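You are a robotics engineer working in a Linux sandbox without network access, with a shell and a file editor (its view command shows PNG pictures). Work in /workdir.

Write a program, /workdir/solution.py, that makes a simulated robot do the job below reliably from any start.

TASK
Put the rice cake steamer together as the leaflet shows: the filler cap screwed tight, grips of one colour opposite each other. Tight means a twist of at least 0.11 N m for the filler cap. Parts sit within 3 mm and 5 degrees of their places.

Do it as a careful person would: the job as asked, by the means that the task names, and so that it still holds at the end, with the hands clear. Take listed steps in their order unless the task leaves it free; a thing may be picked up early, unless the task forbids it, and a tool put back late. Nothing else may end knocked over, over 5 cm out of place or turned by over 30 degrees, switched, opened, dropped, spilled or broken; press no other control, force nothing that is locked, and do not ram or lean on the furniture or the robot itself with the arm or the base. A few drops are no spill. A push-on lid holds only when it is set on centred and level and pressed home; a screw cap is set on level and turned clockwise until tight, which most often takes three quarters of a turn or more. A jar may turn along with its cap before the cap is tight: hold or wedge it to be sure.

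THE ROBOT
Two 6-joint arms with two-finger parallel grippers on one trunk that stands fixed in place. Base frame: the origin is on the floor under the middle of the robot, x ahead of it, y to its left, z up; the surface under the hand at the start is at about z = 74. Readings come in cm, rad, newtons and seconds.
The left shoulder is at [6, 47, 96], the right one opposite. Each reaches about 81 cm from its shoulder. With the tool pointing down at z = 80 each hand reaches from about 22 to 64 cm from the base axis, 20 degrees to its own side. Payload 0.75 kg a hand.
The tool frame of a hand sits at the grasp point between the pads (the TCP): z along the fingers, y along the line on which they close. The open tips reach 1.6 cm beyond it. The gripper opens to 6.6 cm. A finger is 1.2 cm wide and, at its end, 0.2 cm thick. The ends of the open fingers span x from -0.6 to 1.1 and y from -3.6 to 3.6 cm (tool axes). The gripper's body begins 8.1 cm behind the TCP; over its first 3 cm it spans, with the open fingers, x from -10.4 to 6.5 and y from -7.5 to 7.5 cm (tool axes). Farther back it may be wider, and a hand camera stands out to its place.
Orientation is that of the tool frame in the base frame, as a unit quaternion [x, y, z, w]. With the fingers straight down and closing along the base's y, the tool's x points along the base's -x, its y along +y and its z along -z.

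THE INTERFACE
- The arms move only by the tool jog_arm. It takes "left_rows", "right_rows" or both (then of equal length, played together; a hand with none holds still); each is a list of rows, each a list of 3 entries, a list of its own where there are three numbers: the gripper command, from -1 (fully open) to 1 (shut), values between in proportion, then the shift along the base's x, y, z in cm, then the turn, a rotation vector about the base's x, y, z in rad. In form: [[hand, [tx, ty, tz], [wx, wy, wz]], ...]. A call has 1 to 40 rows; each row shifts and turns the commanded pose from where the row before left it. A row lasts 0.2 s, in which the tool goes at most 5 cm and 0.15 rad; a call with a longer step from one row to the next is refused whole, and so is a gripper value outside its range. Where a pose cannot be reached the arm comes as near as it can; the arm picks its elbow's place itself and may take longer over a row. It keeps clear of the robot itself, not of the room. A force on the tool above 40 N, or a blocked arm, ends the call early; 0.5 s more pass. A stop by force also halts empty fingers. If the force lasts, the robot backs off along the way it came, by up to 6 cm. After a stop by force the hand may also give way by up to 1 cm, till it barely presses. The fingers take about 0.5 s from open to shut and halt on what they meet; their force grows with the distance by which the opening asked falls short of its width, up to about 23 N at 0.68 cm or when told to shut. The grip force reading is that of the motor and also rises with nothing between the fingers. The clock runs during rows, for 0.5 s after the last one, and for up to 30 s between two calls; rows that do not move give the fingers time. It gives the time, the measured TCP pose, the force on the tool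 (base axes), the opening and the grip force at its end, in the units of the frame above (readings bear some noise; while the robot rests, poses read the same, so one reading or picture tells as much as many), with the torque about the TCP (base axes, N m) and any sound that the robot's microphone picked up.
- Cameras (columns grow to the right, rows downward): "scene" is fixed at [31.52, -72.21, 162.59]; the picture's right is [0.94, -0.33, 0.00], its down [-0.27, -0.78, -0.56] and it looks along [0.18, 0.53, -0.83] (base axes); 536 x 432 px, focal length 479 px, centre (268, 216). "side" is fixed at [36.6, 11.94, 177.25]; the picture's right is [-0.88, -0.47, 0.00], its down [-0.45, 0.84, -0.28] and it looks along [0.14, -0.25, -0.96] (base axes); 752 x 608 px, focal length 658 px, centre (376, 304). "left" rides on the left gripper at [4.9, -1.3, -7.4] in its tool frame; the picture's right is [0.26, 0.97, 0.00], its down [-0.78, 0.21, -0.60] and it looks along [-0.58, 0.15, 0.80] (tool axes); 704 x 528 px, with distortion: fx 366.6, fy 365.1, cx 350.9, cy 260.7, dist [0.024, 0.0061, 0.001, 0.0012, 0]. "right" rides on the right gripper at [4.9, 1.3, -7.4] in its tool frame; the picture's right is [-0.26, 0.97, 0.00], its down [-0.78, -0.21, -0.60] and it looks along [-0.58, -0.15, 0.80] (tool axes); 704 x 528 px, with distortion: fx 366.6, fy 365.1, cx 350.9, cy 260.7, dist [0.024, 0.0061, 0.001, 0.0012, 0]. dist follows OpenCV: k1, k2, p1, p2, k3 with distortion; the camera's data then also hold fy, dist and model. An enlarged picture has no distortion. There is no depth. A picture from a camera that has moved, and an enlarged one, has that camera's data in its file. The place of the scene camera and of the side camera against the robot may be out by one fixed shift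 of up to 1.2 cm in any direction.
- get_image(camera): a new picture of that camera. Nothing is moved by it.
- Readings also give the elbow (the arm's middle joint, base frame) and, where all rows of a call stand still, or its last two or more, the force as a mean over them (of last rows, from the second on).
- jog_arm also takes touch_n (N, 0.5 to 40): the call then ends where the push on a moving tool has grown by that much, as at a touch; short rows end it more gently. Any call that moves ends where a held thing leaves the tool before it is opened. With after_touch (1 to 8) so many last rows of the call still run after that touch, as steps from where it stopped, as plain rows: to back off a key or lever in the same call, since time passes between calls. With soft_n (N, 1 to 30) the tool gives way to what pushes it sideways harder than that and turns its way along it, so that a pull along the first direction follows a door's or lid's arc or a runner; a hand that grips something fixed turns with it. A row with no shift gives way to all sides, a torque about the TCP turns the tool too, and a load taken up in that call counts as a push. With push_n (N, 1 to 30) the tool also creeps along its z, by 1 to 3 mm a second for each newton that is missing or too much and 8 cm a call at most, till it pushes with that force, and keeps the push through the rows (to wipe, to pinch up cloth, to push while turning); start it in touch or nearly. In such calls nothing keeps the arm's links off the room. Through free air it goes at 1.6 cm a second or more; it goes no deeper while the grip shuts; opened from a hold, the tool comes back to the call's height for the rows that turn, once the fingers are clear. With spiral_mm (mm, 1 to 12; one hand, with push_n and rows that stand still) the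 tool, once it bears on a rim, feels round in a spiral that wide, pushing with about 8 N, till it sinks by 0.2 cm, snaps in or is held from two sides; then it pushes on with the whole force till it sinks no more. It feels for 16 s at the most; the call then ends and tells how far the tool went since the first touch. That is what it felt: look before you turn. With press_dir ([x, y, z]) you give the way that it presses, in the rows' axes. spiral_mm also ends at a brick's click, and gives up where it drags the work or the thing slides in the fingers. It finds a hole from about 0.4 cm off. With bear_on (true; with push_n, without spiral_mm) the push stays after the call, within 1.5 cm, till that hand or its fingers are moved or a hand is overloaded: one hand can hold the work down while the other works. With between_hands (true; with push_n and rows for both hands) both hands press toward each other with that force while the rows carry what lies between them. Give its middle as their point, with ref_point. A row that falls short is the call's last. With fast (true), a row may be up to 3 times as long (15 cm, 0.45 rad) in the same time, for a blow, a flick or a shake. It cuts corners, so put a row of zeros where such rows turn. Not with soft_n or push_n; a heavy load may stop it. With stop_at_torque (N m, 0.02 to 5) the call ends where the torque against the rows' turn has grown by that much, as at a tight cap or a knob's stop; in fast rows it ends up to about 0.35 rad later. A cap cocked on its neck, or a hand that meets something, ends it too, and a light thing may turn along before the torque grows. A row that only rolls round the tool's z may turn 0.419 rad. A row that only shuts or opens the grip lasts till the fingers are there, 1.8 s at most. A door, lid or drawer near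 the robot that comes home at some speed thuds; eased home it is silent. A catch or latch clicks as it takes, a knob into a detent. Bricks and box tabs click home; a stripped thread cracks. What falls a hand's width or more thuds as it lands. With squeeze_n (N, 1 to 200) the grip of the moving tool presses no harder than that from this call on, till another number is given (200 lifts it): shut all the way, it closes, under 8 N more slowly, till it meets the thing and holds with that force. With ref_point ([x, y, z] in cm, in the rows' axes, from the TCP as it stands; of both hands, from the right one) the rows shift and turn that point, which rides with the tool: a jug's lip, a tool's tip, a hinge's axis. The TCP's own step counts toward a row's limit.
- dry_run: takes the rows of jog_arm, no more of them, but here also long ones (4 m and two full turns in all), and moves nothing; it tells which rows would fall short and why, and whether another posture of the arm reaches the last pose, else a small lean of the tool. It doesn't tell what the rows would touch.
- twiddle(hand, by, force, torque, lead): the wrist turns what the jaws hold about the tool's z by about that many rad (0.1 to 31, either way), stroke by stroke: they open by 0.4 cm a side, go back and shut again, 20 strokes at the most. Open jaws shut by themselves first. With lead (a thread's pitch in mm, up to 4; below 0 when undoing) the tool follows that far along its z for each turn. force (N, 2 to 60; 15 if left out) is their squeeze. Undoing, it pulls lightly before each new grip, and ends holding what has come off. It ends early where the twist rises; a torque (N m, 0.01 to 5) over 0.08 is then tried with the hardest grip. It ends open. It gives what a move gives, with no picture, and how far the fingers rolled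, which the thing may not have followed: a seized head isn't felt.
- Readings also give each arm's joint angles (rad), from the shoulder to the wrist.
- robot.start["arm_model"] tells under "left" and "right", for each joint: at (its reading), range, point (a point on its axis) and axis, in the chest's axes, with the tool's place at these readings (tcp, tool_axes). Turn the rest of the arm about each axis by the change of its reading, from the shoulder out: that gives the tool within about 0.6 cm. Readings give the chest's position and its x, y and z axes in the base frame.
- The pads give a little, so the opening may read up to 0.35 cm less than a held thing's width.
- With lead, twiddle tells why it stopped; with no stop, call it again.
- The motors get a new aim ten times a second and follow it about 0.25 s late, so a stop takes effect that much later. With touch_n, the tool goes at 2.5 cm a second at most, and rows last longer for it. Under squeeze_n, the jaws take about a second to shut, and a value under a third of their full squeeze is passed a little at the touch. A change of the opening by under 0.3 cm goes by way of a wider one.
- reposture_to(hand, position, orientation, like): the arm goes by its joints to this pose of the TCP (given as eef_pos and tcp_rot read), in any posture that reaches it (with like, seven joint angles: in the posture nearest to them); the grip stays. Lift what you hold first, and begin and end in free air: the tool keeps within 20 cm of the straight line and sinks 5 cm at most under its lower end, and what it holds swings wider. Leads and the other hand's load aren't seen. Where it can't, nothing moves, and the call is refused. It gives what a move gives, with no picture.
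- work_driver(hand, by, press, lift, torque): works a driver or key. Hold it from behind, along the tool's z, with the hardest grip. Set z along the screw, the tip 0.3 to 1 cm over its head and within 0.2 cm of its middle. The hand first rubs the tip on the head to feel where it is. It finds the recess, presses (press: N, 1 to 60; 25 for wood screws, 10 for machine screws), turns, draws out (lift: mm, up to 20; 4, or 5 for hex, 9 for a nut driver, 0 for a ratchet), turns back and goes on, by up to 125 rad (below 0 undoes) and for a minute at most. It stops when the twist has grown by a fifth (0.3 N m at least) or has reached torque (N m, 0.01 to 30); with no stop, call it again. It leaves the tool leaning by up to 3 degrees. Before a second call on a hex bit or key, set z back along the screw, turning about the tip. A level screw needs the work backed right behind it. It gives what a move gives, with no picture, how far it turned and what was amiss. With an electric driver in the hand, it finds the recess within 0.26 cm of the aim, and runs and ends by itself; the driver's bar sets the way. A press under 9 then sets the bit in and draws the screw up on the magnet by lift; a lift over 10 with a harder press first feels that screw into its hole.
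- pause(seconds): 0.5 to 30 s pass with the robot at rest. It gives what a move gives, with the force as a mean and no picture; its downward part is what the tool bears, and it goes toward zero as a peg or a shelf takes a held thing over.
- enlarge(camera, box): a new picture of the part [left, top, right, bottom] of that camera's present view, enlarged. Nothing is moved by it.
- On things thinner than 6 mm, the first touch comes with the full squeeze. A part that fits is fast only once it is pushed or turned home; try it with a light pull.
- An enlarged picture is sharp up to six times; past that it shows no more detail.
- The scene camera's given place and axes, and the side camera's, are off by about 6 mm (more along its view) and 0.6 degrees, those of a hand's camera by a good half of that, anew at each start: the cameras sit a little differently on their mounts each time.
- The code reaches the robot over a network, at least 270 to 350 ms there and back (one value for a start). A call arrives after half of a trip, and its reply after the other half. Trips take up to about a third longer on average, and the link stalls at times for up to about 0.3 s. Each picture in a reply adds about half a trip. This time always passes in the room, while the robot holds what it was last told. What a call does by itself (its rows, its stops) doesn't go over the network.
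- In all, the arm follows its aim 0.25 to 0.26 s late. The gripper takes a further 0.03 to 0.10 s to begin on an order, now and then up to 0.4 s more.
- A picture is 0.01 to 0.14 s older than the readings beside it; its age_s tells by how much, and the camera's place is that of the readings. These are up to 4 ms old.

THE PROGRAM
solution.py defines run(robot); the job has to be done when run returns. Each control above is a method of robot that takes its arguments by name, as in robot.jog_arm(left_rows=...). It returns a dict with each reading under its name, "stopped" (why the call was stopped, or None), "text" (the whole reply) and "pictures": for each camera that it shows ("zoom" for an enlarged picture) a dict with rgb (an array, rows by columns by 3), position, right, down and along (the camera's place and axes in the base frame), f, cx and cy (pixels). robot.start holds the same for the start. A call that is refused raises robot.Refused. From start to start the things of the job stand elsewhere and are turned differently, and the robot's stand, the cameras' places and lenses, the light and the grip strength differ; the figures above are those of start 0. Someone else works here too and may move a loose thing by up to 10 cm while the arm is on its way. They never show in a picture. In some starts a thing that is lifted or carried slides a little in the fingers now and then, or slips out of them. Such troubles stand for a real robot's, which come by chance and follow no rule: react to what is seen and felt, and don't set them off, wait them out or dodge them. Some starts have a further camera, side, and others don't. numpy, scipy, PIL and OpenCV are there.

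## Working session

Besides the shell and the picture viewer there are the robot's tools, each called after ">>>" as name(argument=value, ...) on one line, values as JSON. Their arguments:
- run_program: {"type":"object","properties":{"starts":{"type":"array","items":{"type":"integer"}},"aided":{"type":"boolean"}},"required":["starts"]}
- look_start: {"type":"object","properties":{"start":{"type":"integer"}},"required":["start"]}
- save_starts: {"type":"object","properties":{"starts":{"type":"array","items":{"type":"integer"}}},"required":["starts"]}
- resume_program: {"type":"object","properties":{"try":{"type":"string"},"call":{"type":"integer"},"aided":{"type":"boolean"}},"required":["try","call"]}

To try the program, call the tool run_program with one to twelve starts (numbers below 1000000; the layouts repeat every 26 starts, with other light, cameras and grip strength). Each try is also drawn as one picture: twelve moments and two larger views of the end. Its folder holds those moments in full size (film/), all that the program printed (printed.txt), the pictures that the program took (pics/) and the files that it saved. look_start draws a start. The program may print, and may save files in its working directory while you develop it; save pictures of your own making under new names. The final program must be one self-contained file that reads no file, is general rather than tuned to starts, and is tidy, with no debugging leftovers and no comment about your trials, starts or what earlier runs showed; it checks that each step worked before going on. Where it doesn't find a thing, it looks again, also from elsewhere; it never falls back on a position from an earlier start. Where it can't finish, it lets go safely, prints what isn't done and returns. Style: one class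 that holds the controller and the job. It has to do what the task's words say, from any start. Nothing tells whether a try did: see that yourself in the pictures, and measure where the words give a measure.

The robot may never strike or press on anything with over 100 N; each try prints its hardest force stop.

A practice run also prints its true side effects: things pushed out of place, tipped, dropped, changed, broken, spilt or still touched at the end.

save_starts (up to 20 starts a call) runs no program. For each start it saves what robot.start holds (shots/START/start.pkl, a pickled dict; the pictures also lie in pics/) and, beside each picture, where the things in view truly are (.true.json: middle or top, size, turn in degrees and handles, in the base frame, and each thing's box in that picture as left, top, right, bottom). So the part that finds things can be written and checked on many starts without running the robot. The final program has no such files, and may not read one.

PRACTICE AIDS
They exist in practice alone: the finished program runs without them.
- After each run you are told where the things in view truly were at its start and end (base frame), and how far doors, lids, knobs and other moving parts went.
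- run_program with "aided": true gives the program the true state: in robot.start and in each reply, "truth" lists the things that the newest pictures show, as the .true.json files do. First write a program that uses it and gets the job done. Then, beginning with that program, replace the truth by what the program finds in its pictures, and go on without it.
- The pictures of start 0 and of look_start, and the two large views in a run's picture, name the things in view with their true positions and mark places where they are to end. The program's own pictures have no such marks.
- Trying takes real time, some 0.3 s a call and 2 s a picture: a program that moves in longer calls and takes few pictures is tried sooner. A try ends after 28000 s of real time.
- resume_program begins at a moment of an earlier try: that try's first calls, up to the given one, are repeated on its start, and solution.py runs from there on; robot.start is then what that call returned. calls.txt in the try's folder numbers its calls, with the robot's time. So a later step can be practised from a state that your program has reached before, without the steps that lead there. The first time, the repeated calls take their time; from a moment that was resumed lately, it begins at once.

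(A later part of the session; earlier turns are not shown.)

>>> run_program(starts=[0,3,6,10,13,17], aided=true)

```text
start 0: the program ran to its end; ended at 680 s after 350 calls; force stops 15, the hardest at 48 N; side effects: bumbong cap is still touched; picture: runs/016_start0/film.png
truly, at the start (base frame, cm): steamer pot middle [65.7, -18.4, 78.2], turned 173.0 degrees; splash guard middle [75.0, -48.0, 75.3], turned 144.0 degrees; steamer lid middle [67.1, 6.5, 76.9], turned 4.0 degrees; rubber seal middle [41.0, -22.0, 74.6], turned -89.0 degrees; bamboo tube middle [44.5, -37.6, 81.2], turned -80.0 degrees; woven grip middle [44.6, -28.4, 76.7], turned -86.0 degrees; rubber seal middle [44.0, 9.9, 74.6], turned -147.0 degrees; bamboo tube middle [45.5, -43.5, 81.2], turned -80.0 degrees; woven grip middle [50.4, -1.0, 76.7], turned -93.0 degrees; rubber seal middle [43.5, -1.0, 74.6], turned 78.0 degrees; bamboo tube middle [46.5, -49.4, 81.2], turned -80.0 degrees; woven grip middle [55.2, 22.4, 76.7], turned 52.0 degrees; rubber seal middle [50.8, -24.0, 74.6], turned 10.0 degrees; bamboo tube middle [47.5, -55.3, 81.2], turned -80.0 degrees; woven grip middle [42.2, 21.7, 76.7], turned -77.0 degrees; filler cap middle [43.6, -13.8, 74.9], turned 135.0 degrees
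truly, at the end (base frame, cm): steamer pot middle [45.6, -71.4, 78.2], turned 177.0 degrees; splash guard middle [45.7, -71.4, 79.9], turned 167.0 degrees; steamer lid middle [44.3, -14.2, 79.5], turned -151.0 degrees; rubber seal middle [41.3, -22.4, 74.6], turned -88.0 degrees; bamboo tube middle [45.7, -37.2, 81.2], turned -93.0 degrees; woven grip middle [51.6, -16.8, 76.8], turned -93.0 degrees; rubber seal middle [44.0, 9.9, 74.6], turned -147.0 degrees; bamboo tube middle [45.4, -43.6, 81.3], turned -83.0 degrees; woven grip middle [57.4, -31.8, 76.7], turned -123.0 degrees; rubber seal middle [43.5, -1.0, 74.6], turned 78.0 degrees; bamboo tube middle [47.2, -49.1, 81.2], turned -83.0 degrees; woven grip middle [55.2, 22.4, 76.7], turned 52.0 degrees; rubber seal middle [50.8, -24.0, 74.6], turned 10.0 degrees; bamboo tube middle [47.8, -55.1, 81.2], turned -84.0 degrees; woven grip middle [42.2, 21.7, 76.7], turned -77.0 degrees; filler cap middle [33.0, -42.3, 102.9], turned 110.0 degrees
stop); the commanded pose is now the measured one
Setback: the right arm was stopped: stopped in row 4 (right hand): the force on the tool passed its limit at 40 N (the readings are from after the stop); the commanded pose is now the measured one
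Setback: the right arm was stopped: stopped in row 4 (right hand): the force on the tool passed its limit at 40 N (the readings are from after the stop); the commanded pose is now the measured one
Setback: the right arm was stopped: stopped in row 4 (right hand): the force on the tool passed its limit at 40 N (the readings are from after the stop); the commanded pose is now the measured one
Setback: the right arm was stopped: stopped in row 4 (right hand): the force on the tool passed its limit at 41 N (the readings are from after the stop); the commanded pose is now the measured one
Setback: the right arm was stopped: stopped in row 5 (right hand): the force on the tool passed its limit at 42 N (the readings are from after the stop); the commanded pose is now the measured one
Setback: the right arm was stopped: stopped in row 4 (right hand): the force on the tool passed its limit at 46 N (the readings are from after the stop); the commanded pose is now the measured one
Setback: the right arm was stopped: stopped in row 5 (right hand): the force on the tool passed its limit at 41 N (the readings are from after the stop); the commanded pose is now the measured one
Setback: the right arm was stopped: stopped in row 4 (right hand): the force on the tool passed its limit at 41 N (the readings are from after the stop); the commanded pose is now the measured one
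Setback: the right arm was stopped: stopped in row 5 (right hand): the force on the tool passed its limit at 40 N (the readings are from after the stop); the commanded pose is now the measured one
Setback: the right arm was stopped: stopped in row 4 (right hand): the force on the tool passed its limit at 41 N (the readings are from after the stop); the commanded pose is now the measured one
Setback: the right arm was stopped: stopped in row 5 (right hand): the force on the tool passed its limit at 40 N (the readings are from after the stop); the commanded pose is now the measured one
Setback: the right arm was stopped: stopped in row 5 (right hand): the force on the tool passed its limit at 40 N (the readings are from after the stop); the commanded pose is now the measured one
Not done: cap, seal, seal, seal, seal, tube, tube, tube, tube, grip, grip, grip, grip

start 3: the program ran to its end; ended at 668 s after 327 calls; force stops 16, the hardest at 52 N; side effects: bumbong cap is still touched; picture: runs/016_start3/film.png
truly, at the start (base frame, cm): steamer pot middle [58.1, -1.0, 78.2], turned 115.0 degrees; splash guard middle [54.9, -33.3, 75.3], turned 5.0 degrees; steamer lid middle [65.4, 39.4, 76.9], turned 76.0 degrees; rubber seal middle [34.3, -17.8, 74.6], turned 74.0 degrees; bamboo tube middle [38.9, -28.5, 81.2], turned -95.0 degrees; woven grip middle [34.9, 3.9, 76.7], turned 154.0 degrees; rubber seal middle [65.7, -19.2, 74.6], turned 79.0 degrees; bamboo tube middle [38.4, -34.5, 81.2], turned -95.0 degrees; woven grip middle [37.8, 11.9, 76.7], turned -122.0 degrees; rubber seal middle [47.1, -18.4, 74.6], turned 175.0 degrees; bamboo tube middle [37.8, -40.5, 81.2], turned -95.0 degrees; woven grip middle [48.7, 47.4, 76.7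], turned -26.0 degrees; rubber seal middle [44.7, 27.4, 74.6], turned 112.0 degrees; bamboo tube middle [37.3, -46.5, 81.2], turned -95.0 degrees; woven grip middle [45.5, 20.8, 76.7], turned 41.0 degrees; filler cap middle [39.8, -3.2, 74.9], turned -36.0 degrees
truly, at the end (base frame, cm): steamer pot middle [55.1, -37.1, 78.2], turned 109.0 degrees; splash guard middle [55.2, -37.0, 79.9], turned 25.0 degrees; steamer lid middle [48.7, -21.0, 81.0], turned -119.0 degrees; rubber seal middle [34.3, -17.8, 74.6], turned 74.0 degrees; bamboo tube middle [37.9, -28.3, 81.3], turned -92.0 degrees; woven grip middle [34.9, 3.9, 76.7], turned 154.0 degrees; rubber seal middle [65.7, -19.2, 74.6], turned 79.0 degrees; bamboo tube middle [38.4, -34.5, 81.2], turned -95.0 degrees; woven grip middle [37.8, 11.9, 76.7], turned -122.0 degrees; rubber seal middle [46.8, -54.0, 74.6], turned 129.0 degrees; bamboo tube middle [37.8, -40.5, 81.2], turned -95.0 degrees; woven grip middle [48.7, 47.4, 76.7], turned -26.0 degrees; rubber seal middle [44.7, 27.4, 74.6], turned 112.0 degrees; bamboo tube middle [37.3, -46.5, 81.2], turned -95.0 degrees; woven grip middle [45.5, 20.8, 76.7], turned 41.0 degrees; filler cap middle [33.5, -42.6, 103.0], turned -73.0 degrees
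stop); the commanded pose is now the measured one
Setback: the right arm was stopped: stopped in row 5 (right hand): the force on the tool passed its limit at 48 N (the readings are from after the stop); the commanded pose is now the measured one
Setback: the right arm was stopped: stopped in row 5 (right hand): the force on the tool passed its limit at 40 N (the readings are from after the stop); the commanded pose is now the measured one
Setback: the right arm was stopped: stopped in row 5 (right hand): the force on the tool passed its limit at 40 N (the readings are from after the stop); the commanded pose is now the measured one
Setback: the right arm was stopped: stopped in row 5 (right hand): the force on the tool passed its limit at 40 N (the readings are from after the stop); the commanded pose is now the measured one
Setback: the right arm was stopped: stopped in row 8 (right hand): the force on the tool passed its limit at 46 N (the readings are from after the stop); the commanded pose is now the measured one
Setback: the right arm was stopped: stopped in row 2 (right hand): the force on the tool passed its limit at 40 N (the readings are from after the stop); the commanded pose is now the measured one
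Setback: the right arm was stopped: stopped in row 2 (right hand): the force on the tool passed its limit at 40 N (the readings are from after the stop); the commanded pose is now the measured one
Setback: the right arm was stopped: stopped in row 9 (right hand): the force on the tool passed its limit at 51 N (the readings are from after the stop); the commanded pose is now the measured one
Setback: the right arm was stopped: stopped in row 3 (right hand): the force on the tool passed its limit at 42 N (the readings are from after the stop); the commanded pose is now the measured one
Setback: the right arm was stopped: stopped in row 3 (right hand): the force on the tool passed its limit at 42 N (the readings are from after the stop); the commanded pose is now the measured one
Setback: the right arm was stopped: stopped in row 2 (right hand): the force on the tool passed its limit at 40 N (the readings are from after the stop); the commanded pose is now the measured one
Setback: the right arm was stopped: stopped in row 9 (right hand): the force on the tool passed its limit at 42 N (the readings are from after the stop); the commanded pose is now the measured one
Not done: cap, seal, seal, seal, seal, tube, tube, tube, tube, grip, grip, grip, grip

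start 6: the program ran to its end; ended at 729 s after 383 calls; force stops 1, the hardest at 40 N; side effects: none; picture: runs/016_start6/film.png
truly, at the start (base frame, cm): steamer pot middle [57.9, -1.8, 78.2], turned 102.0 degrees; splash guard middle [58.2, -30.2, 75.3], turned 138.0 degrees; steamer lid middle [61.5, 23.1, 76.9], turned 4.0 degrees; rubber seal middle [41.9, 45.4, 74.6], turned -169.0 degrees; bamboo tube middle [36.4, -24.4, 81.2], turned -82.0 degrees; woven grip middle [39.6, 20.2, 76.7], turned 43.0 degrees; rubber seal middle [41.0, 2.1, 74.6], turned -155.0 degrees; bamboo tube middle [37.3, -30.4, 81.2], turned -82.0 degrees; woven grip middle [59.8, 40.3, 76.7], turned -103.0 degrees; rubber seal middle [39.2, -11.9, 74.6], turned 89.0 degrees; bamboo tube middle [38.1, -36.3, 81.2], turned -82.0 degrees; woven grip middle [46.7, 17.6, 76.7], turned -56.0 degrees; rubber seal middle [41.3, -5.5, 74.6], turned -100.0 degrees; bamboo tube middle [39.0, -42.3, 81.2], turned -82.0 degrees; woven grip middle [49.7, 46.2, 76.7], turned -163.0 degrees; filler cap middle [34.3, -4.9, 74.9], turned 6.0 degrees
truly, at the end (base frame, cm): steamer pot middle [53.9, -38.6, 78.2], turned 100.0 degrees; splash guard middle [53.9, -38.6, 79.9], turned 159.0 degrees; steamer lid middle [34.3, -2.7, 77.0], turned -109.0 degrees; rubber seal middle [41.9, 45.4, 74.6], turned -169.0 degrees; bamboo tube middle [34.2, -24.6, 81.3], turned -75.0 degrees; woven grip middle [39.6, 20.2, 76.7], turned 43.0 degrees; rubber seal middle [42.5, 6.0, 74.6], turned -163.0 degrees; bamboo tube middle [36.5, -30.4, 81.2], turned -79.0 degrees; woven grip middle [59.8, 40.3, 76.7], turned -103.0 degrees; rubber seal middle [36.9, -9.0, 74.6],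 turned 73.0 degrees; bamboo tube middle [37.7, -36.3, 81.2], turned -79.0 degrees; woven grip middle [46.7, 17.6, 76.7], turned -56.0 degrees; rubber seal middle [40.7, -5.0, 74.6], turned -100.0 degrees; bamboo tube middle [38.8, -42.1, 81.2], turned -79.0 degrees; woven grip middle [49.7, 46.2, 76.7], turned -163.0 degrees; filler cap middle [34.3, -2.7, 77.8], turned 14.0 degrees
Setback: the right arm was stopped: stopped in row 8 (right hand): the arm was blocked; the commanded pose is now the measured one
Setback: the right arm was stopped: stopped in row 4 (right hand): the force on the tool passed its limit at 40 N (the readings are from after the stop); the commanded pose is now the measured one
Setback: the neck is not where it was
Setback: the cap is not where it was
Setback: the cap is not where it was
Setback: the cap is not where it was
Setback: the cap is not where it was
Setback: the cap is not where it was
Setback: the cap is not where it was
Setback: the cap is not where it was
Setback: the cap is not where it was
Setback: the cap is not where it was
Setback: the cap is not where it was
Setback: the cap is not where it was
Setback: the cap is not where it was
Setback: the cap is not where it was
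Not done: cap, seal, seal, seal, seal, tube, tube, tube, tube, grip, grip, grip, grip

start 10: the program ran to its end; ended at 1925 s after 1047 calls; force stops 0; side effects: none; picture: runs/016_start10/film.png
truly, at the start (base frame, cm): steamer pot middle [56.7, -14.4, 78.2], turned -87.0 degrees; splash guard middle [58.8, -40.1, 75.3], turned 174.0 degrees; steamer lid middle [56.4, 8.2, 76.9], turned -91.0 degrees; rubber seal middle [42.4, -7.2, 74.6], turned -35.0 degrees; bamboo tube middle [41.9, -35.2, 81.2], turned -107.0 degrees; woven grip middle [36.4, 18.2, 76.7], turned -36.0 degrees; rubber seal middle [42.1, -25.1, 74.6], turned -115.0 degrees; bamboo tube middle [40.2, -40.9, 81.2], turned -107.0 degrees; woven grip middle [46.9, 25.7, 76.7], turned 26.0 degrees; rubber seal middle [42.0, -18.1, 74.6], turned -77.0 degrees; bamboo tube middle [38.4, -46.6, 81.2], turned -107.0 degrees; woven grip middle [48.7, 32.1, 76.7], turned -90.0 degrees; rubber seal middle [34.8, -20.6, 74.6], turned -103.0 degrees; bamboo tube middle [36.7, -52.4, 81.2], turned -107.0 degrees; woven grip middle [38.9, 6.3, 76.7], turned 20.0 degrees; filler cap middle [33.9, -1.8, 74.9], turned -74.0 degrees
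truly, at the end (base frame, cm): steamer pot middle [56.6, -37.1, 78.2], turned -86.0 degrees; splash guard middle [56.5, -37.2, 79.9], turned -159.0 degrees; steamer lid middle [56.6, -37.1, 84.4], turned -168.0 degrees; rubber seal middle [51.8, -33.9, 83.5], turned -89.0 degrees; bamboo tube middle [61.4, -40.3, 90.1], turned -127.0 degrees; woven grip middle [61.4, -40.4, 86.8], turned -65.0 degrees; rubber seal middle [59.7, -32.2, 83.5], turned -109.0 degrees; bamboo tube middle [59.8, -32.2, 90.1], turned -124.0 degrees; woven grip middle [53.3, -41.9, 86.8], turned -22.0 degrees; rubber seal middle [53.3, -41.9, 83.5], turned -87.0 degrees; bamboo tube middle [53.4, -41.9, 90.1], turned -130.0 degrees; woven grip middle [51.6, -34.0, 86.8], turned -175.0 degrees; rubber seal middle [61.4, -40.2, 83.5], turned -150.0 degrees; bamboo tube middle [51.7, -33.9, 90.1], turned -85.0 degrees; woven grip middle [59.9, -32.2, 86.8], turned -95.0 degrees; filler cap middle [56.6, -37.1, 84.5], turned 25.0 degrees
Setback: the lid does not go in
Setback: the grip does not sit in its place
Setback: the fingers missed the grip
Setback: the fingers missed the grip
Setback: the fingers missed the grip
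Setback: the fingers missed the grip
Setback: the fingers missed the grip
Setback: the fingers missed the grip
Setback: the grip does not sit in its place
Setback: the grip is not where it was
Setback: the grip is not where it was
Setback: the grip is not where it was
Setback: the grip is not where it was
Setback: the grip is not where it was
Setback: the grip is not where it was
Setback: the grip is not where it was
Not done: grip

start 13: the program ran to its end; ended at 715 s after 382 calls; force stops 0; side effects: none; picture: runs/016_start13/film.png
truly, at the start (base frame, cm): steamer pot middle [61.5, 5.0, 78.2], turned -90.0 degrees; splash guard middle [66.6, -25.2, 75.3], turned -167.0 degrees; steamer lid middle [64.0, 30.2, 76.9], turned 161.0 degrees; rubber seal middle [47.3, -6.6, 74.6], turned -102.0 degrees; bamboo tube middle [41.8, -18.8, 81.2], turned -66.0 degrees; woven grip middle [42.2, 27.9, 76.7], turned 72.0 degrees; rubber seal middle [43.7, 19.2, 74.6], turned -1.0 degrees; bamboo tube middle [44.2, -24.3, 81.2], turned -66.0 degrees; woven grip middle [43.9, 11.4, 76.7], turned -158.0 degrees; rubber seal middle [62.5, -9.2, 74.6], turned 85.0 degrees; bamboo tube middle [46.7, -29.7, 81.2], turned -66.0 degrees; woven grip middle [66.0, 46.8, 76.7], turned -27.0 degrees; rubber seal middle [40.3, -8.4, 74.6], turned -118.0 degrees; bamboo tube middle [49.2, -35.2, 81.2], turned -66.0 degrees; woven grip middle [42.9, 52.4, 76.7], turned 177.0 degrees; filler cap middle [39.4, 3.9, 74.9], turned 155.0 degrees
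truly, at the end (base frame, cm): steamer pot middle [61.5, 5.0, 78.2], turned -90.0 degrees; splash guard middle [66.6, -25.2, 75.3], turned -167.0 degrees; steamer lid middle [64.0, 30.2, 76.9], turned 161.0 degrees; rubber seal middle [47.3, -6.6, 74.6], turned -102.0 degrees; bamboo tube middle [41.8, -18.8, 81.2], turned -66.0 degrees; woven grip middle [42.2, 27.9, 76.7], turned 72.0 degrees; rubber seal middle [43.7, 19.2, 74.6], turned -1.0 degrees; bamboo tube middle [44.2, -24.3, 81.2], turned -66.0 degrees; woven grip middle [43.9, 11.4, 76.7], turned -158.0 degrees; rubber seal middle [62.5, -9.2, 74.6], turned 85.0 degrees; bamboo tube middle [46.7, -29.7, 81.2], turned -66.0 degrees; woven grip middle [66.0, 46.8, 76.7], turned -27.0 degrees; rubber seal middle [40.3, -8.4, 74.6], turned -118.0 degrees; bamboo tube middle [49.2, -35.2, 81.2], turned -66.0 degrees; woven grip middle [42.9, 52.4, 76.7], turned 177.0 degrees; filler cap middle [39.4, 3.9, 74.9], turned 155.0 degrees
Setback: the fingers missed the seal
Setback: the fingers missed the seal
Setback: the fingers missed the seal
Setback: the fingers missed the seal
Setback: the fingers missed the seal
Setback: the fingers missed the seal
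Setback: the fingers missed the seal
Setback: the fingers missed the seal
Setback: the fingers missed the seal
Setback: the fingers missed the seal
Setback: the fingers missed the seal
Setback: the fingers missed the seal
Setback: the fingers missed the seal
Setback: the fingers missed the seal
Setback: the fingers missed the seal
Setback: the fingers missed the seal
Not done: guard, lid, cap, seal, seal, seal, seal, tube, tube, tube, tube, grip, grip, grip, grip

start 17: the program ran to its end; ended at 2354 s after 1302 calls; force stops 0; side effects: none; picture: runs/016_start17/film.png
truly, at the start (base frame, cm): steamer pot middle [62.3, 5.7, 78.2], turned 6.0 degrees; splash guard middle [68.6, -38.8, 75.3], turned 105.0 degrees; steamer lid middle [63.7, 40.5, 76.9], turned -3.0 degrees; rubber seal middle [35.3, 14.2, 74.6], turned 161.0 degrees; bamboo tube middle [37.7, -15.6, 81.2], turned -89.0 degrees; woven grip middle [46.2, 57.7, 76.7], turned 65.0 degrees; rubber seal middle [43.2, 3.2, 74.6], turned -74.0 degrees; bamboo tube middle [37.9, -21.6, 81.2], turned -89.0 degrees; woven grip middle [52.5, 22.1, 76.7], turned -94.0 degrees; rubber seal middle [35.4, 29.7, 74.6], turned 26.0 degrees; bamboo tube middle [38.0, -27.6, 81.2], turned -89.0 degrees; woven grip middle [48.8, 42.0, 76.7], turned 150.0 degrees; rubber seal middle [39.6, -7.9, 74.6], turned 160.0 degrees; bamboo tube middle [38.1, -33.5, 81.2], turned -89.0 degrees; woven grip middle [70.5, 23.7, 76.7], turned -127.0 degrees; filler cap middle [41.3, 22.4, 74.9], turned -81.0 degrees
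truly, at the end (base frame, cm): steamer pot middle [56.0, -39.4, 78.2], turned 2.0 degrees; splash guard middle [56.0, -39.4, 79.9], turned 140.0 degrees; steamer lid middle [56.1, -39.3, 84.4], turned -88.0 degrees; rubber seal middle [51.9, -35.4, 83.5], turned 90.0 degrees; bamboo tube middle [52.2, -43.6, 90.1], turned -130.0 degrees; woven grip middle [46.2, 57.7, 76.7], turned 65.0 degrees; rubber seal middle [60.4, -43.4, 83.5], turned -176.0 degrees; bamboo tube middle [51.9, -35.4, 90.1], turned -114.0 degrees; woven grip middle [52.5, 22.1, 76.7], turned -94.0 degrees; rubber seal middle [52.2, -43.6, 83.5], turned -42.0 degrees; bamboo tube middle [60.3, -43.4, 90.1], turned -117.0 degrees; woven grip middle [60.0, -35.2, 86.8], turned 6.0 degrees; rubber seal middle [60.1, -35.2, 83.5], turned 140.0 degrees; bamboo tube middle [60.1, -35.2, 90.1], turned -96.0 degrees; woven grip middle [70.5, 23.7, 76.7], turned -127.0 degrees; filler cap middle [56.1, -39.3, 84.5], turned -15.0 degrees
Setback: the seal does not go in
Setback: the seal does not go in
Setback: the fingers missed the seal
Setback: the fingers missed the seal
Setback: the fingers missed the seal
Setback: the fingers missed the seal
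Setback: the fingers missed the seal
Setback: the fingers missed the seal
Setback: the fingers missed the seal
Setback: the fingers missed the seal
Setback: the fingers missed the seal
Setback: the fingers missed the seal
Setback: the seal does not go in
Setback: the seal does not go in
Setback: the seal is not where it was
Setback: the grip does not sit in its place
Not done: grip, grip, grip, grip
```

```bash
cd /workdir; ls; ls runs | tail -20; wc -l src/*.py; cat build.sh
```

```text
__pycache__
an1.py
an10.py
an11.py
an2.py
an3.py
an4.py
an5.py
an6.py
an7.py
an8.py
an9.py
base0.py
build.sh
data.py
dims.py
dims2.py
dims3.py
dims4.py
dump.py
e1.py
e2.py
e3.py
e4.py
ev.py
kin0.py
lay.py
lay2.py
lay3.py
mk.sh
mock.py
mont.py
pics
plan0.py
plan1.py
runs
rv.py
shots
solution.py
src
src_old3
src_old5
start0
t1.py
t2.py
t3.py
tmp
v1.py
v10.py
v11.py
v12.py
v13.py
v14.py
v15.py
v16.py
v17.py
v18.py
v19.py
v2.py
v20.py
v3.py
v4.py
v5.py
v6.py
v7.py
v8.py
v9.py
vis0.py
vt.py
011_start28
011_start30
011_start31
011_start33
011_start34
011_start36
011_start37
011_start38
013_start0
013_start10
013_start3
013_start6
014_start3
015_start3
016_start0
016_start10
016_start13
016_start17
016_start3
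016_start6
  260 src/a_head.py
  439 src/b_vision.py
  899 src/c_ctrl.py
   82 src/dev.py
 1680 total
#!/bin/bash
# usage: build.sh [dev]
cd /workdir
if [ -z "$1" ]; then
  cat src/a_head.py src/b_vision.py src/c_ctrl.py > solution.py
  printf '\n\ndef run(robot):\n    Steamer(robot).work()\n' >> solution.py
else
  cat src/a_head.py src/b_vision.py src/c_ctrl.py src/dev.py > solution.py
fi
python -m py_compile solution.py && wc solution.py
```

```bash
cd /workdir; cat src/c_ctrl.py | sed -n 1,420p
```

```text
class Steamer:
    """The controller and the job. The right hand assembles; the left one hands things over.

    A step that does not work raises RuntimeError; the job then goes on from what is seen.
    """

    def __init__(self, robot):
        self.robot = robot
        self.state = robot.start
        self.things, self.seats, self.routes = [], [], None
        self.fixtures = [(0.0, 0.0, -9, 1.0, 0.0)]
        self.left, self.right = self.arms = [self.set_up_arm(name) for name in ('left', 'right')]

    def set_up_arm(self, name):
        ideal = make_arm(self.state['arm_model'][name], np.array(self.state['chest position']))
        p, R = self.reading(name)
        eye, axes = camera_of(self.state['pictures'][name])
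        ideal.mount = R.T @ (eye - p), R.T @ axes
        arm = altered(ideal, name=name, ideal=ideal, q=inverse(ideal, p, R), lag=np.zeros(6), grip=-1.0,
                      hold=None, parked=False, balance=np.ones(3))
        set_errors(arm, 0 * ERROR_SPREAD)
        self.infer_aim(arm)
        return arm

    # ------------------------------------------------------------ moving

    def reading(self, name):
        return np.array(self.state[name + '_eef_pos']), Rotation.from_quat(self.state[name + '_tcp_rot']).as_matrix()

    def pose(self, arm):
        """Where the tool really is."""
        return forward(arm, arm.q)

    def opening(self, arm):
        return self.state[arm.name + '_opening']

    def infer_aim(self, arm):
        """The commanded pose that goes with the readings and the friction taken up."""
        sag, band = droop(arm.ideal, arm.q)
        arm.aim = forward(arm.ideal, arm.q - sag + arm.lag * band)

    def jog(self, arm, steps, **options):
        """Plays (shift, twist) steps. Only a stop that the options ask for is no setback."""
        rows = [[arm.grip, list(map(float, shift)), list(map(float, twist))] for shift, twist in steps]
        arm.parked = False
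        for first in range(0, len(rows), 40):
            self.state = self.robot.jog_arm(**{arm.name + '_rows': rows[first:first + 40]}, **options)
            arm.q = inverse(arm.ideal, *self.reading(arm.name))
            if self.state['stopped'] or options:
                arm.lag = np.zeros(6)
                self.infer_aim(arm)
            if arm.hold and self.opening(arm) < SHAPES[arm.hold.thing.kind].width - 1.2:
                self.lose_hold(arm)
            if self.state['stopped'] and not options:
                raise RuntimeError(f"the {arm.name} arm was stopped: {self.state['stopped']}")

    def follow(self, arm, path, touching=False):
        """Runs through the poses, one to a row, taking up each joint's friction ahead of time."""
        steps, aim, joints, lag, turned = [], arm.aim, arm.q, arm.lag, arm.q
        for p, R in path:
            wanted = inverse(arm, p, R)
            moves = abs(wanted - joints) > 0.0006
            way = np.where(moves, np.sign(wanted - joints), lag)
            turned = np.where(way * lag < 0, joints, turned)
            lag, joints = way, np.where(moves, wanted, joints)
            sag, band = droop(arm.ideal, joints)
            command = joints - sag + lag * band
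            p, R = forward(arm.ideal, command)
            shift, twist = p - aim[0], rotvec(R @ aim[1].T)
            parts = int(max(norm(shift) / 4.9, norm(twist) / 0.147)) + 1
            steps += [(shift / parts, twist / parts)] * parts
            aim = p, R
        self.jog(arm, steps + [STILL])
        if touching:
            arm.aim, arm.lag = aim, lag
        else:
            travelled = (arm.q - turned) * lag > 0.004
            arm.lag = np.where(travelled, np.sign(lag), np.clip((command + sag - arm.q) / band, -1, 1))
            self.infer_aim(arm)

    def line(self, arm, start, end, step):
        """Poses along a straight line, turning with the arm's bearing, slower at both ends."""
        (p0, R0), (p1, R1) = start, end
        swings = [bearing(turn(2, -bearing(p - arm.shoulder) - np.pi / 2) @ R[:, 1]) for p, R in (start, end)]
        lean0, lean1 = (turn(2, -bearing(p - arm.shoulder) - swing) @ R for (p, R), swing in zip((start, end), swings))
        twist = rotvec(lean1 @ lean0.T)
        angle = abs(swings[1] - swings[0]) + norm(twist)
        count = int(max(norm(p1 - p0) / step, angle / 0.11, norm(rotvec(R1 @ R0.T)) / 0.11)) + 1
        weights = np.r_[0.5, np.ones(count - 1), 0.5] if count > 2 else np.ones(count)
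        poses = []
        for share in np.cumsum(weights) / weights.sum():
            p = p0 + share * (p1 - p0)
            R = turn(2, bearing(p - arm.shoulder) + np.interp(share, (0, 1), swings)) @ rot(share * twist) @ lean0
            poses.append((within_reach(arm, p, R), R))
        return poses

    def glide(self, arm, p, R, step=1.0, touching=False):
        self.follow(arm, self.line(arm, self.pose(arm), (p, R), step), touching)

    def rise(self, arm, by, step=1.0):
        p, R = self.pose(arm)
        self.glide(arm, p + by * UP, R, step)

    def steer(self, arm, offset, goal, step=0.3, within=np.inf):
        """Lowers a point that rides with the tool onto goal, in steps corrected from the readings.

        Shoulder and elbow have much play, so they never turn back; the wrist makes up for them.
        False if something holds the tool up.
        """
        def miss():
            p, R = self.pose(arm)
            return np.r_[goal - p - R @ offset, rotvec(axes @ R.T)]

        axes, band, slope = self.pose(arm)[1], droop(arm.ideal, arm.q)[1], jacobian(arm, arm.q, offset)
        sinks = np.linalg.solve(slope, np.r_[-UP, 0 * UP]) * HEAVY_JOINTS
        bounds = np.where(sinks > 0, 0, -np.inf), np.where(sinks < 0, 0, np.inf)
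        weights, owed, spare = np.array([1, 1, 1, 3, 3, 1.0]), 0.0, 3
        for _ in range(40):
            wanted, before = miss(), arm.q
            if wanted[2] > -0.08 and (not spare or norm(wanted[:2]) < within):
                return True
            spare -= wanted[2] > -0.08
            wanted[:3] = np.clip(wanted[:3], [-0.4, -0.4, -step], [0.4, 0.4, 0.0])
            change = optimize.lsq_linear(weights[:, None] * slope, weights * wanted, bounds, method='bvls').x
            light = ~HEAVY_JOINTS & (abs(change) * norm(weights[:, None] * slope, axis=0) > 0.02)
            change = change * (light | HEAVY_JOINTS) + 0.8 * light * (np.sign(change) - arm.lag) * band
            p, R = forward(arm.ideal, inverse(arm.ideal, *arm.aim) + change)
            self.jog(arm, [((p - arm.aim[0]) / 2, rotvec(R @ arm.aim[1].T) / 2)] * 2 + [STILL])
            moved = arm.q - before
            arm.lag = np.where((moved * change > 0) & (abs(moved) > 0.001), np.sign(change),
                               np.clip(arm.lag + (change - moved) / band, -1, 1))
            arm.aim, owed = (p, R), max(owed + slope[2] @ moved - wanted[2], 0.0)
            if self.state[arm.name + '_contact_force'][2] > (6.5 if owed > 0.4 else 14.0):
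                break
        return False

    def travel(self, arm, p, R):
        """Goes to a pose by the lowest way that clears everything."""
        other = self.left if arm is self.right else self.right
        if not other.parked and apart(p, other.shoulder) < apart(p, arm.shoulder) + 50:
            self.park(other)
        ends = self.pose(arm), (p, R)
        solids, outline = self.solids(), hand_outline(self.opening(arm))
        needed = [min(self.room(arm, *end, solids, outline).min(), 2.5) - 0.1 for end in ends]
        best = None
        for height, inward in sorted(((z, d) for z in np.arange(min(ends[0][0][2], p[2]), 118, 2.0) for d in (0, 10)),
                                     key=sum):
            tops = [(within_reach(arm, np.r_[at[:2], max(at[2], height)], axes), axes) for at, axes in ends]
            middle = [(at - inward * heading(bearing(at - arm.shoulder)), axes) for at, axes in tops if inward]
            corners = [ends[0], tops[0], *middle, tops[1], ends[1]]
            legs = [(a, b) for a, b in zip(corners, corners[1:]) if norm(a[0] - b[0]) > 0.01 or a[1] is not b[1]]
            spare = min(self.room(arm, at, axes, solids, outline).min()
                        - min(2.5, *(need + 0.4 * apart(at, end[0]) for need, end in zip(needed, ends)))
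                        for leg in legs for at, axes in self.line(arm, *leg, 1.5))
            if best is None or spare > best[0]:
                best = spare, legs
            if spare > 0:
                break
        self.follow(arm, [pose for leg in best[1] for pose in self.line(arm, *leg, 2.2 if arm.hold else 3.0)])

    def park(self, arm):
        azimuth = -0.15 * np.sign(arm.shoulder[1])
        arm.parked = True
        self.travel(arm, np.r_[(arm.shoulder + 28 * heading(azimuth))[:2], 104], orient(azimuth))
        arm.parked = True

    def set_fingers(self, arm, opening):
        arm.grip = float(np.clip(1 - 2 * opening / FULL_OPENING, -1, 1))
        self.jog(arm, [STILL])

    # ------------------------------------------------------------ planning

    def loose(self):
        return [thing for thing in self.things if thing.seat is None and thing.kind != 'pot']

    def solids(self, *without):
        """Everything that stands about, as upright cylinders."""
        absent = [arm.hold.thing for arm in self.arms if arm.hold] + list(without)
        present = [t for t in self.things if not t.lost and not any(t is other for other in absent)]
        return np.array([s for t in present for s in solids_of(t)] + self.fixtures)

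    def room(self, arm, p, R, solids, outline, carried=True):
        """The gap between the arm, with what it holds, and each solid."""
        wrist, elbow = p - arm.hand * R[:, 2], elbow_of(arm, inverse(arm, p, R))
        points = [outline @ R.T + p, np.linspace(wrist, elbow, 12) - 4.5 * UP]
        if arm.hold and carried:
            points.append(p + (arm.hold.foot + underside(arm.hold.thing.kind) @ arm.hold.axes.T) @ R.T)
        return gaps(np.vstack(points), solids)

    def grasp_pose(self, kind, foot, azimuth, tilt):
        shape, R = SHAPES[kind], orient(azimuth, tilt)
        height = shape.tip + (FINGER_END - shape.pad) * np.cos(tilt) + 0.55 * np.sin(tilt)
        return foot + height * UP - shape.pad * R[:, 2], R

    def best_azimuth(self, arm, kind, foot, tilt, solids, lift, play):
        """The cheapest way to have the open fingers about a part at foot, and lift higher: (cost, azimuth)."""
        outline = hand_outline(SHAPES[kind].width + play)
        best = np.inf, None
        for swing in np.radians(sorted(range(-108, 109, 12), key=abs)):
            azimuth = bearing(foot - arm.shoulder) + swing
            p, R = self.grasp_pose(kind, foot, azimuth, tilt)
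            cost = abs(swing) * (0.3 + 2 * tilt) + max(strain(arm, p, R), strain(arm, p + lift * UP, R))
            if cost >= best[0]:
                continue
            room = np.minimum(*(self.room(arm, p + z * UP, R, solids, outline, False) for z in (0, lift)))
            cost += 1.5 * (np.clip(1.6 - room, 0, None) ** 2).sum()
            if room.min() > 0.05 and cost < best[0]:
                best = cost, azimuth
        return best

    def plan_carry(self, arm, thing, spots, tilts, lift=4.0):
        """The best of the spots to bring a thing to, with the hand's tilt and its azimuths at both ends."""
        best, around = Record(cost=np.inf), self.solids()
        for tilt in np.radians(tilts):
            if spots and spots[0].cost + 4 * tilt ** 2 < best.cost:
                first, azimuth = self.best_azimuth(arm, thing.kind, thing.p, tilt, around, 4.0, PLAY_TO_TAKE)
                reach = STRETCH + arm.hand * np.sin(tilt)
                for spot in [spot for spot in spots if reach - 36 < apart(spot.foot, arm.shoulder) < reach][:40]:
                    effort = first + 4 * tilt ** 2
                    if spot.cost + effort < best.cost:
                        solids = self.solids(thing, *spot.blockers)
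                        more, final = self.best_azimuth(arm, thing.kind, spot.foot, tilt, solids, lift, PLAY_TO_LEAVE)
                        if spot.cost + effort + more < best.cost:
                            best = altered(spot, cost=spot.cost + effort + more, effort=effort + more + 3,
                                           thing=thing, arm=arm, tilt=tilt, azimuth=azimuth, final=final)
        return best if best.cost < np.inf else None

    def spots_for(self, thing, stops=(), reserved=()):
        """Places on the table for a thing, off the pot's way through the stops and the reserved places, best first.

        For a disc they may have small parts on them, which then have to go first.
        """
        radius = SHAPES[thing.kind].radius
        inset = min(radius + 2, 7)
        feet = level_grid(self.table[0] + inset, self.table[1] - inset, 2.0, TABLE)
        small = [t for t in self.loose() if radius > 5 > SHAPES[t.kind].radius and t.kind != 'tube']
        blocks = np.array([apart(feet, t.p) < berth(t) for t in small]).reshape(-1, len(feet))
        solids = self.solids(thing, *small)
        gap = (apart(feet[:, None], solids[:, :2]) - solids[:, 3] - radius
               - np.clip(solids[:, 4] - TABLE - 6, 0, 12) / 4).min(1)
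        for a, b in [*zip([self.pot.p, *stops], stops), *zip(reserved, reserved)]:
            gap = np.minimum(gap, off_segment(feet, a, b) - berth(thing) + 0.8)
        if stops:
            gap[self.shaded(thing, feet, stops[-1])] = 0
        cost = np.interp(apart(feet, self.right.shoulder), *COST_OF_REACH) + 0.02 * apart(feet, thing.p)
        cost += 0.4 * np.clip(4 - gap, 0, None) + 2.5 * blocks.sum(0)
        if radius < 5 and not self.lid.seat:
            cost += 0.15 * np.clip(18 - apart(feet, MIDDLE), 0, None)
        return [Record(foot=feet[k], cost=cost[k], seat=None, blockers=[t for t, b in zip(small, blocks[:, k]) if b])
                for k in np.argsort(cost) if gap[k] > 1.5]

    def shaded(self, thing, place, pot):
        """Whether the pot would stand on a small part's place, or where the hand leans in to reach it."""
        out = apart(place, self.right.shoulder)[..., None]
        lean = np.clip(out - 55, 0, 10) * (SHAPES[thing.kind].radius < 5)
        return off_segment(pot, place, place + (self.right.shoulder - place) * lean / out) < berth(thing)

    def in_the_way(self, thing, a, b):
        """Whether a thing hinders the pot on the legs from a to b."""
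        passing = np.minimum(berth(thing), apart(thing.p, a) - 0.3)
        return (off_segment(thing.p, a, b) < passing) | (apart(thing.p, b) < berth(thing))

    def plan_hop(self, thing, limit=np.inf, reserved=()):
        """How to set a thing down within limit of the right shoulder, or else first something that is in its way.

        If it cannot get off the pot's way at once, it first comes nearer.
        """
        early, late = self.routes
        nearer = min(limit, max(apart(thing.p, self.right.shoulder) - 4, 0))
        for stops, within in ((early + late * (thing is not self.guard), limit), (early, limit), ([], nearer)):
            spots = [spot for spot in self.spots_for(thing, stops, reserved)
                     if apart(spot.foot, thing.p) > 4 and apart(spot.foot, self.right.shoulder) < within]
            plan = cheapest(self.plan_carry(arm, thing, spots, HOP_TILTS) for arm in self.arms)
            if plan:
                return self.plan_hop(plan.blockers[0], reserved=[plan.foot]) if plan.blockers else plan
        return None

    def plan_install(self, thing, seat):
        """How the right hand brings a thing to its seat, letting go as low as the hand can get."""
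        tilts = (0,) if thing.kind == 'cap' else INSTALL_TILTS
        for drop in (0.5, 2.0, 3.5) if thing.kind == 'grip' else (0.0,):
            spot = Record(foot=self.foot_of(seat) + drop * UP, cost=0.0, seat=seat, blockers=[])
            plan = self.plan_carry(self.right, thing, [spot], tilts, seat.entry + 1.6 - drop)
            if plan:
                return plan
        return None

    def plan_drag(self, goal):
        """The arm and the tool poses that slide the pot to goal with shut fingers.

        They pull inside its leading wall, or for a short way push outside the trailing one.
        """
        shape, start, outline = SHAPES['pot'], self.pot.p, hand_outline(0.0)
        way, solids = (goal - start) / apart(goal, start), self.solids(self.pot, *self.placed())
        walls = (shape.bore, -shape.radius) if apart(goal, start) < LONGEST_PUSH + 2 else (shape.bore,)
        plans = []
        for arm, wall, tilt in product(self.arms, walls, np.radians(HOP_TILTS)):
            poses, cost = [], 2 + tilt ** 2 + (wall < 0)
            for middle, slack in ((start, 1.2), (goal, 0.0)):
                R = orient(bearing(middle + wall * way - arm.shoulder), tilt)
                finger = np.linspace(outline[:12], outline[36:48], 20).reshape(-1, 3) @ R.T
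                lift = shape.height - HOOK_DEPTH - finger[:, 2].min()
                lead = (finger[finger[:, 2] + lift < shape.height] @ way).max()
                poses.append((middle + (wall - lead - slack) * way + lift * UP, R))
                over_rim = gaps(outline[60:] @ R.T + poses[-1][0], np.array(solids_of(altered(self.pot, p=middle))))
                cost += strain(arm, *poses[-1]) + 10 * max(0.7 - over_rim[0], 0)
            if cost < np.inf:
                room = min(self.room(arm, *pose, solids, outline).min() for pose in self.line(arm, *poses, 3.0))
                cost += 10 * max(1.0 - room, 0)
                plans.append(Record(thing=self.pot, foot=goal, seat=None, cost=cost, effort=cost, arm=arm,
                                    poses=poses, way=way))
        return cheapest(plans)

    def routes_from(self, start, reach, things, count):
        """Some different routes, as lists of stops, that bring the pot within reach of the right shoulder."""
        radius = SHAPES['pot'].radius
        pegs = np.array([solid for solid in self.fixtures if solid[4] == PEG_TOP])
        nodes = level_grid(self.table[0] + radius - 2, self.table[1] - radius + 1, 2.0, TABLE)
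        nodes = np.vstack([start, nodes[nodes[:, 1] < start[1] + 4]])
        a, b = nodes[:, None], nodes[None]
        way = (b - a) / (apart(a, b)[..., None] + 1e-6)
        pull, push = (np.min([np.maximum(*(apart(end + wall * way, arm.shoulder) for end in (a, b)))
                              for arm in self.arms], 0) for wall in (6.5, -12.0))
        out = np.where(apart(a, b) < LONGEST_PUSH, np.minimum(pull, np.maximum(push, 66)), pull)
        cost = 2 + 0.03 * apart(a, b) + np.where(out < 69.5, 0.3 * np.clip(out - 63, 0, None), np.inf)
        for peg in pegs:
            cost[off_segment(peg[:2], a[..., :2], b[..., :2]) < min(radius + 4, apart(start, peg) - 0.1)] = np.inf
        for thing in things:
            cost += self.in_the_way(thing, a, b) * (3.0 if thing.kind in ('lid', 'guard') else 2.0)
        total, previous = dijkstra(np.where(np.isfinite(cost), cost, 0), indices=0, return_predecessors=True)
        total += np.interp(apart(nodes, self.right.shoulder) - reach, (-20, -10, -5, -2, 0, 0.1), (8, 0, 0, 1, 3, 99))
        if reach == WORK_REACH:
            total += 0.5 * np.clip(15 - apart(nodes[:, None], pegs).min(1), 0, None)
            total += 0.4 * np.clip(28 - apart(nodes, MIDDLE), 0, None)
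        while count and total.min() < 99:
            route = [int(total.argmin())]
            total[apart(nodes, nodes[route[0]]) < 5], count = np.inf, count - 1
            while route[-1]:
                route.append(previous[route[-1]])
            yield list(nodes[route[-2::-1]])

    def choose_routes(self):
        """Picks the pot's way to where the guard can go in, and on to where the work is done."""
        things = [thing for thing in self.loose() if thing.kind != 'tube']
        others, least = [thing for thing in things if thing is not self.guard], np.inf
        self.routes = [], []
        if not self.lid.seat:
            for early in [[]] if self.guard.seat else self.routes_from(self.pot.p, GUARD_REACH, things, 8):
                for late in self.routes_from([self.pot.p, *early][-1], WORK_REACH, others, 3):
                    effort = self.rehearse((early, late), least)
                    if effort < least:
                        least, self.routes = effort, (early, late)

    def rehearse(self, routes, bound):
        """The effort for the rest of the job by these routes, worked out on a copy of the map."""
        twin, effort = copy(self), 0.0
        twin.things, twin.seats, twin.pot, twin.guard, twin.lid, twin.routes = deepcopy(
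            (self.things, self.seats, self.pot, self.guard, self.lid, routes))
        while twin.next_seat():
            move = twin.next_move()
            waiting = len(twin.seats) - len(twin.placed())
            if move is None or effort + 4 * waiting > min(bound, 250):
                return 250 + waiting
            effort += move.effort
            twin.book(move)
        return effort

    def next_move(self):
        """The next pull at the pot, hop of a part or step of the leaflet; None if there is no way on."""
        early, late = self.routes
        route = early or (late if self.guard.seat else [])
        if route:
            for thing in sorted(self.loose(), key=lambda t: (SHAPES[t.kind].radius > 5, t.p[0])):
                if thing.kind != 'tube' and (self.in_the_way(thing, self.pot.p, route[0])
                                             or len(early + late) == 1 and self.shaded(thing, thing.p, route[0])):
                    return self.plan_hop(thing)
            return self.plan_drag(route[0])
        seat = self.next_seat()
        things = [t for t in self.loose() if t.kind == seat.kind and t.colour == seat.colour]
        things.sort(key=lambda t: (apart(t.p, self.foot_of(seat)) > 2,
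                                   apart(t.p, self.pot.p if t.kind == 'tube' else self.right.shoulder)))
        moves = chain((self.plan_install(thing, seat) for thing in things),
                      (self.plan_hop(thing, max(apart(thing.p, self.right.shoulder) - 4, 58)) for thing in things))
        return next(filter(None, moves), None)

    def book(self, move):
        """Enters a move into the map."""
        move.thing.p = move.foot
        if move.thing is self.pot:
            next(filter(None, self.routes)).pop(0)
        else:
            move.thing.axes = turn(2, bearing(move.thing.axes[:, 0]) + move.final - move.azimuth)
        self.set_seat(move.thing, move.seat)

    # ------------------------------------------------------------ looking

    def look(self, arm):
        picture = self.robot.get_image(camera=arm.name)['pictures'][arm.name]
        arm.view = make_view(arm, picture, self.opening(arm))
        arm.q = arm.view.q
        return arm.view

    def viewpoint(self, arm, thing, poses):
        """Of the tool poses, the best to see a thing from, past the fingers and what they hold; early ones win ties."""
        solids, outline = self.solids(thing), hand_outline(self.opening(arm))
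        around, marks = self.solids(), marks_of(thing)
        places = thing.p + np.vstack([0 * UP, ring(0.6, 0, 4)])
        best = None
        for rank, (p, R) in enumerate(poses):
            p = within_reach(arm, p, R)
            view = altered(arm.view, eye=p + R @ arm.mount[0], axes=R @ arm.mount[1])
            seen = match(view, marks, places, thing.axes, 0.3, 6, solids)[1].mean()
            merit = min(seen, 0.9) - 0.004 * rank - max(1.2 - self.room(arm, p, R, around, outline).min(), 0)
            if best is None or merit > best[0]:
                best = merit, p, R
        return best[1:]

    def locate(self, view, thing, within):
```

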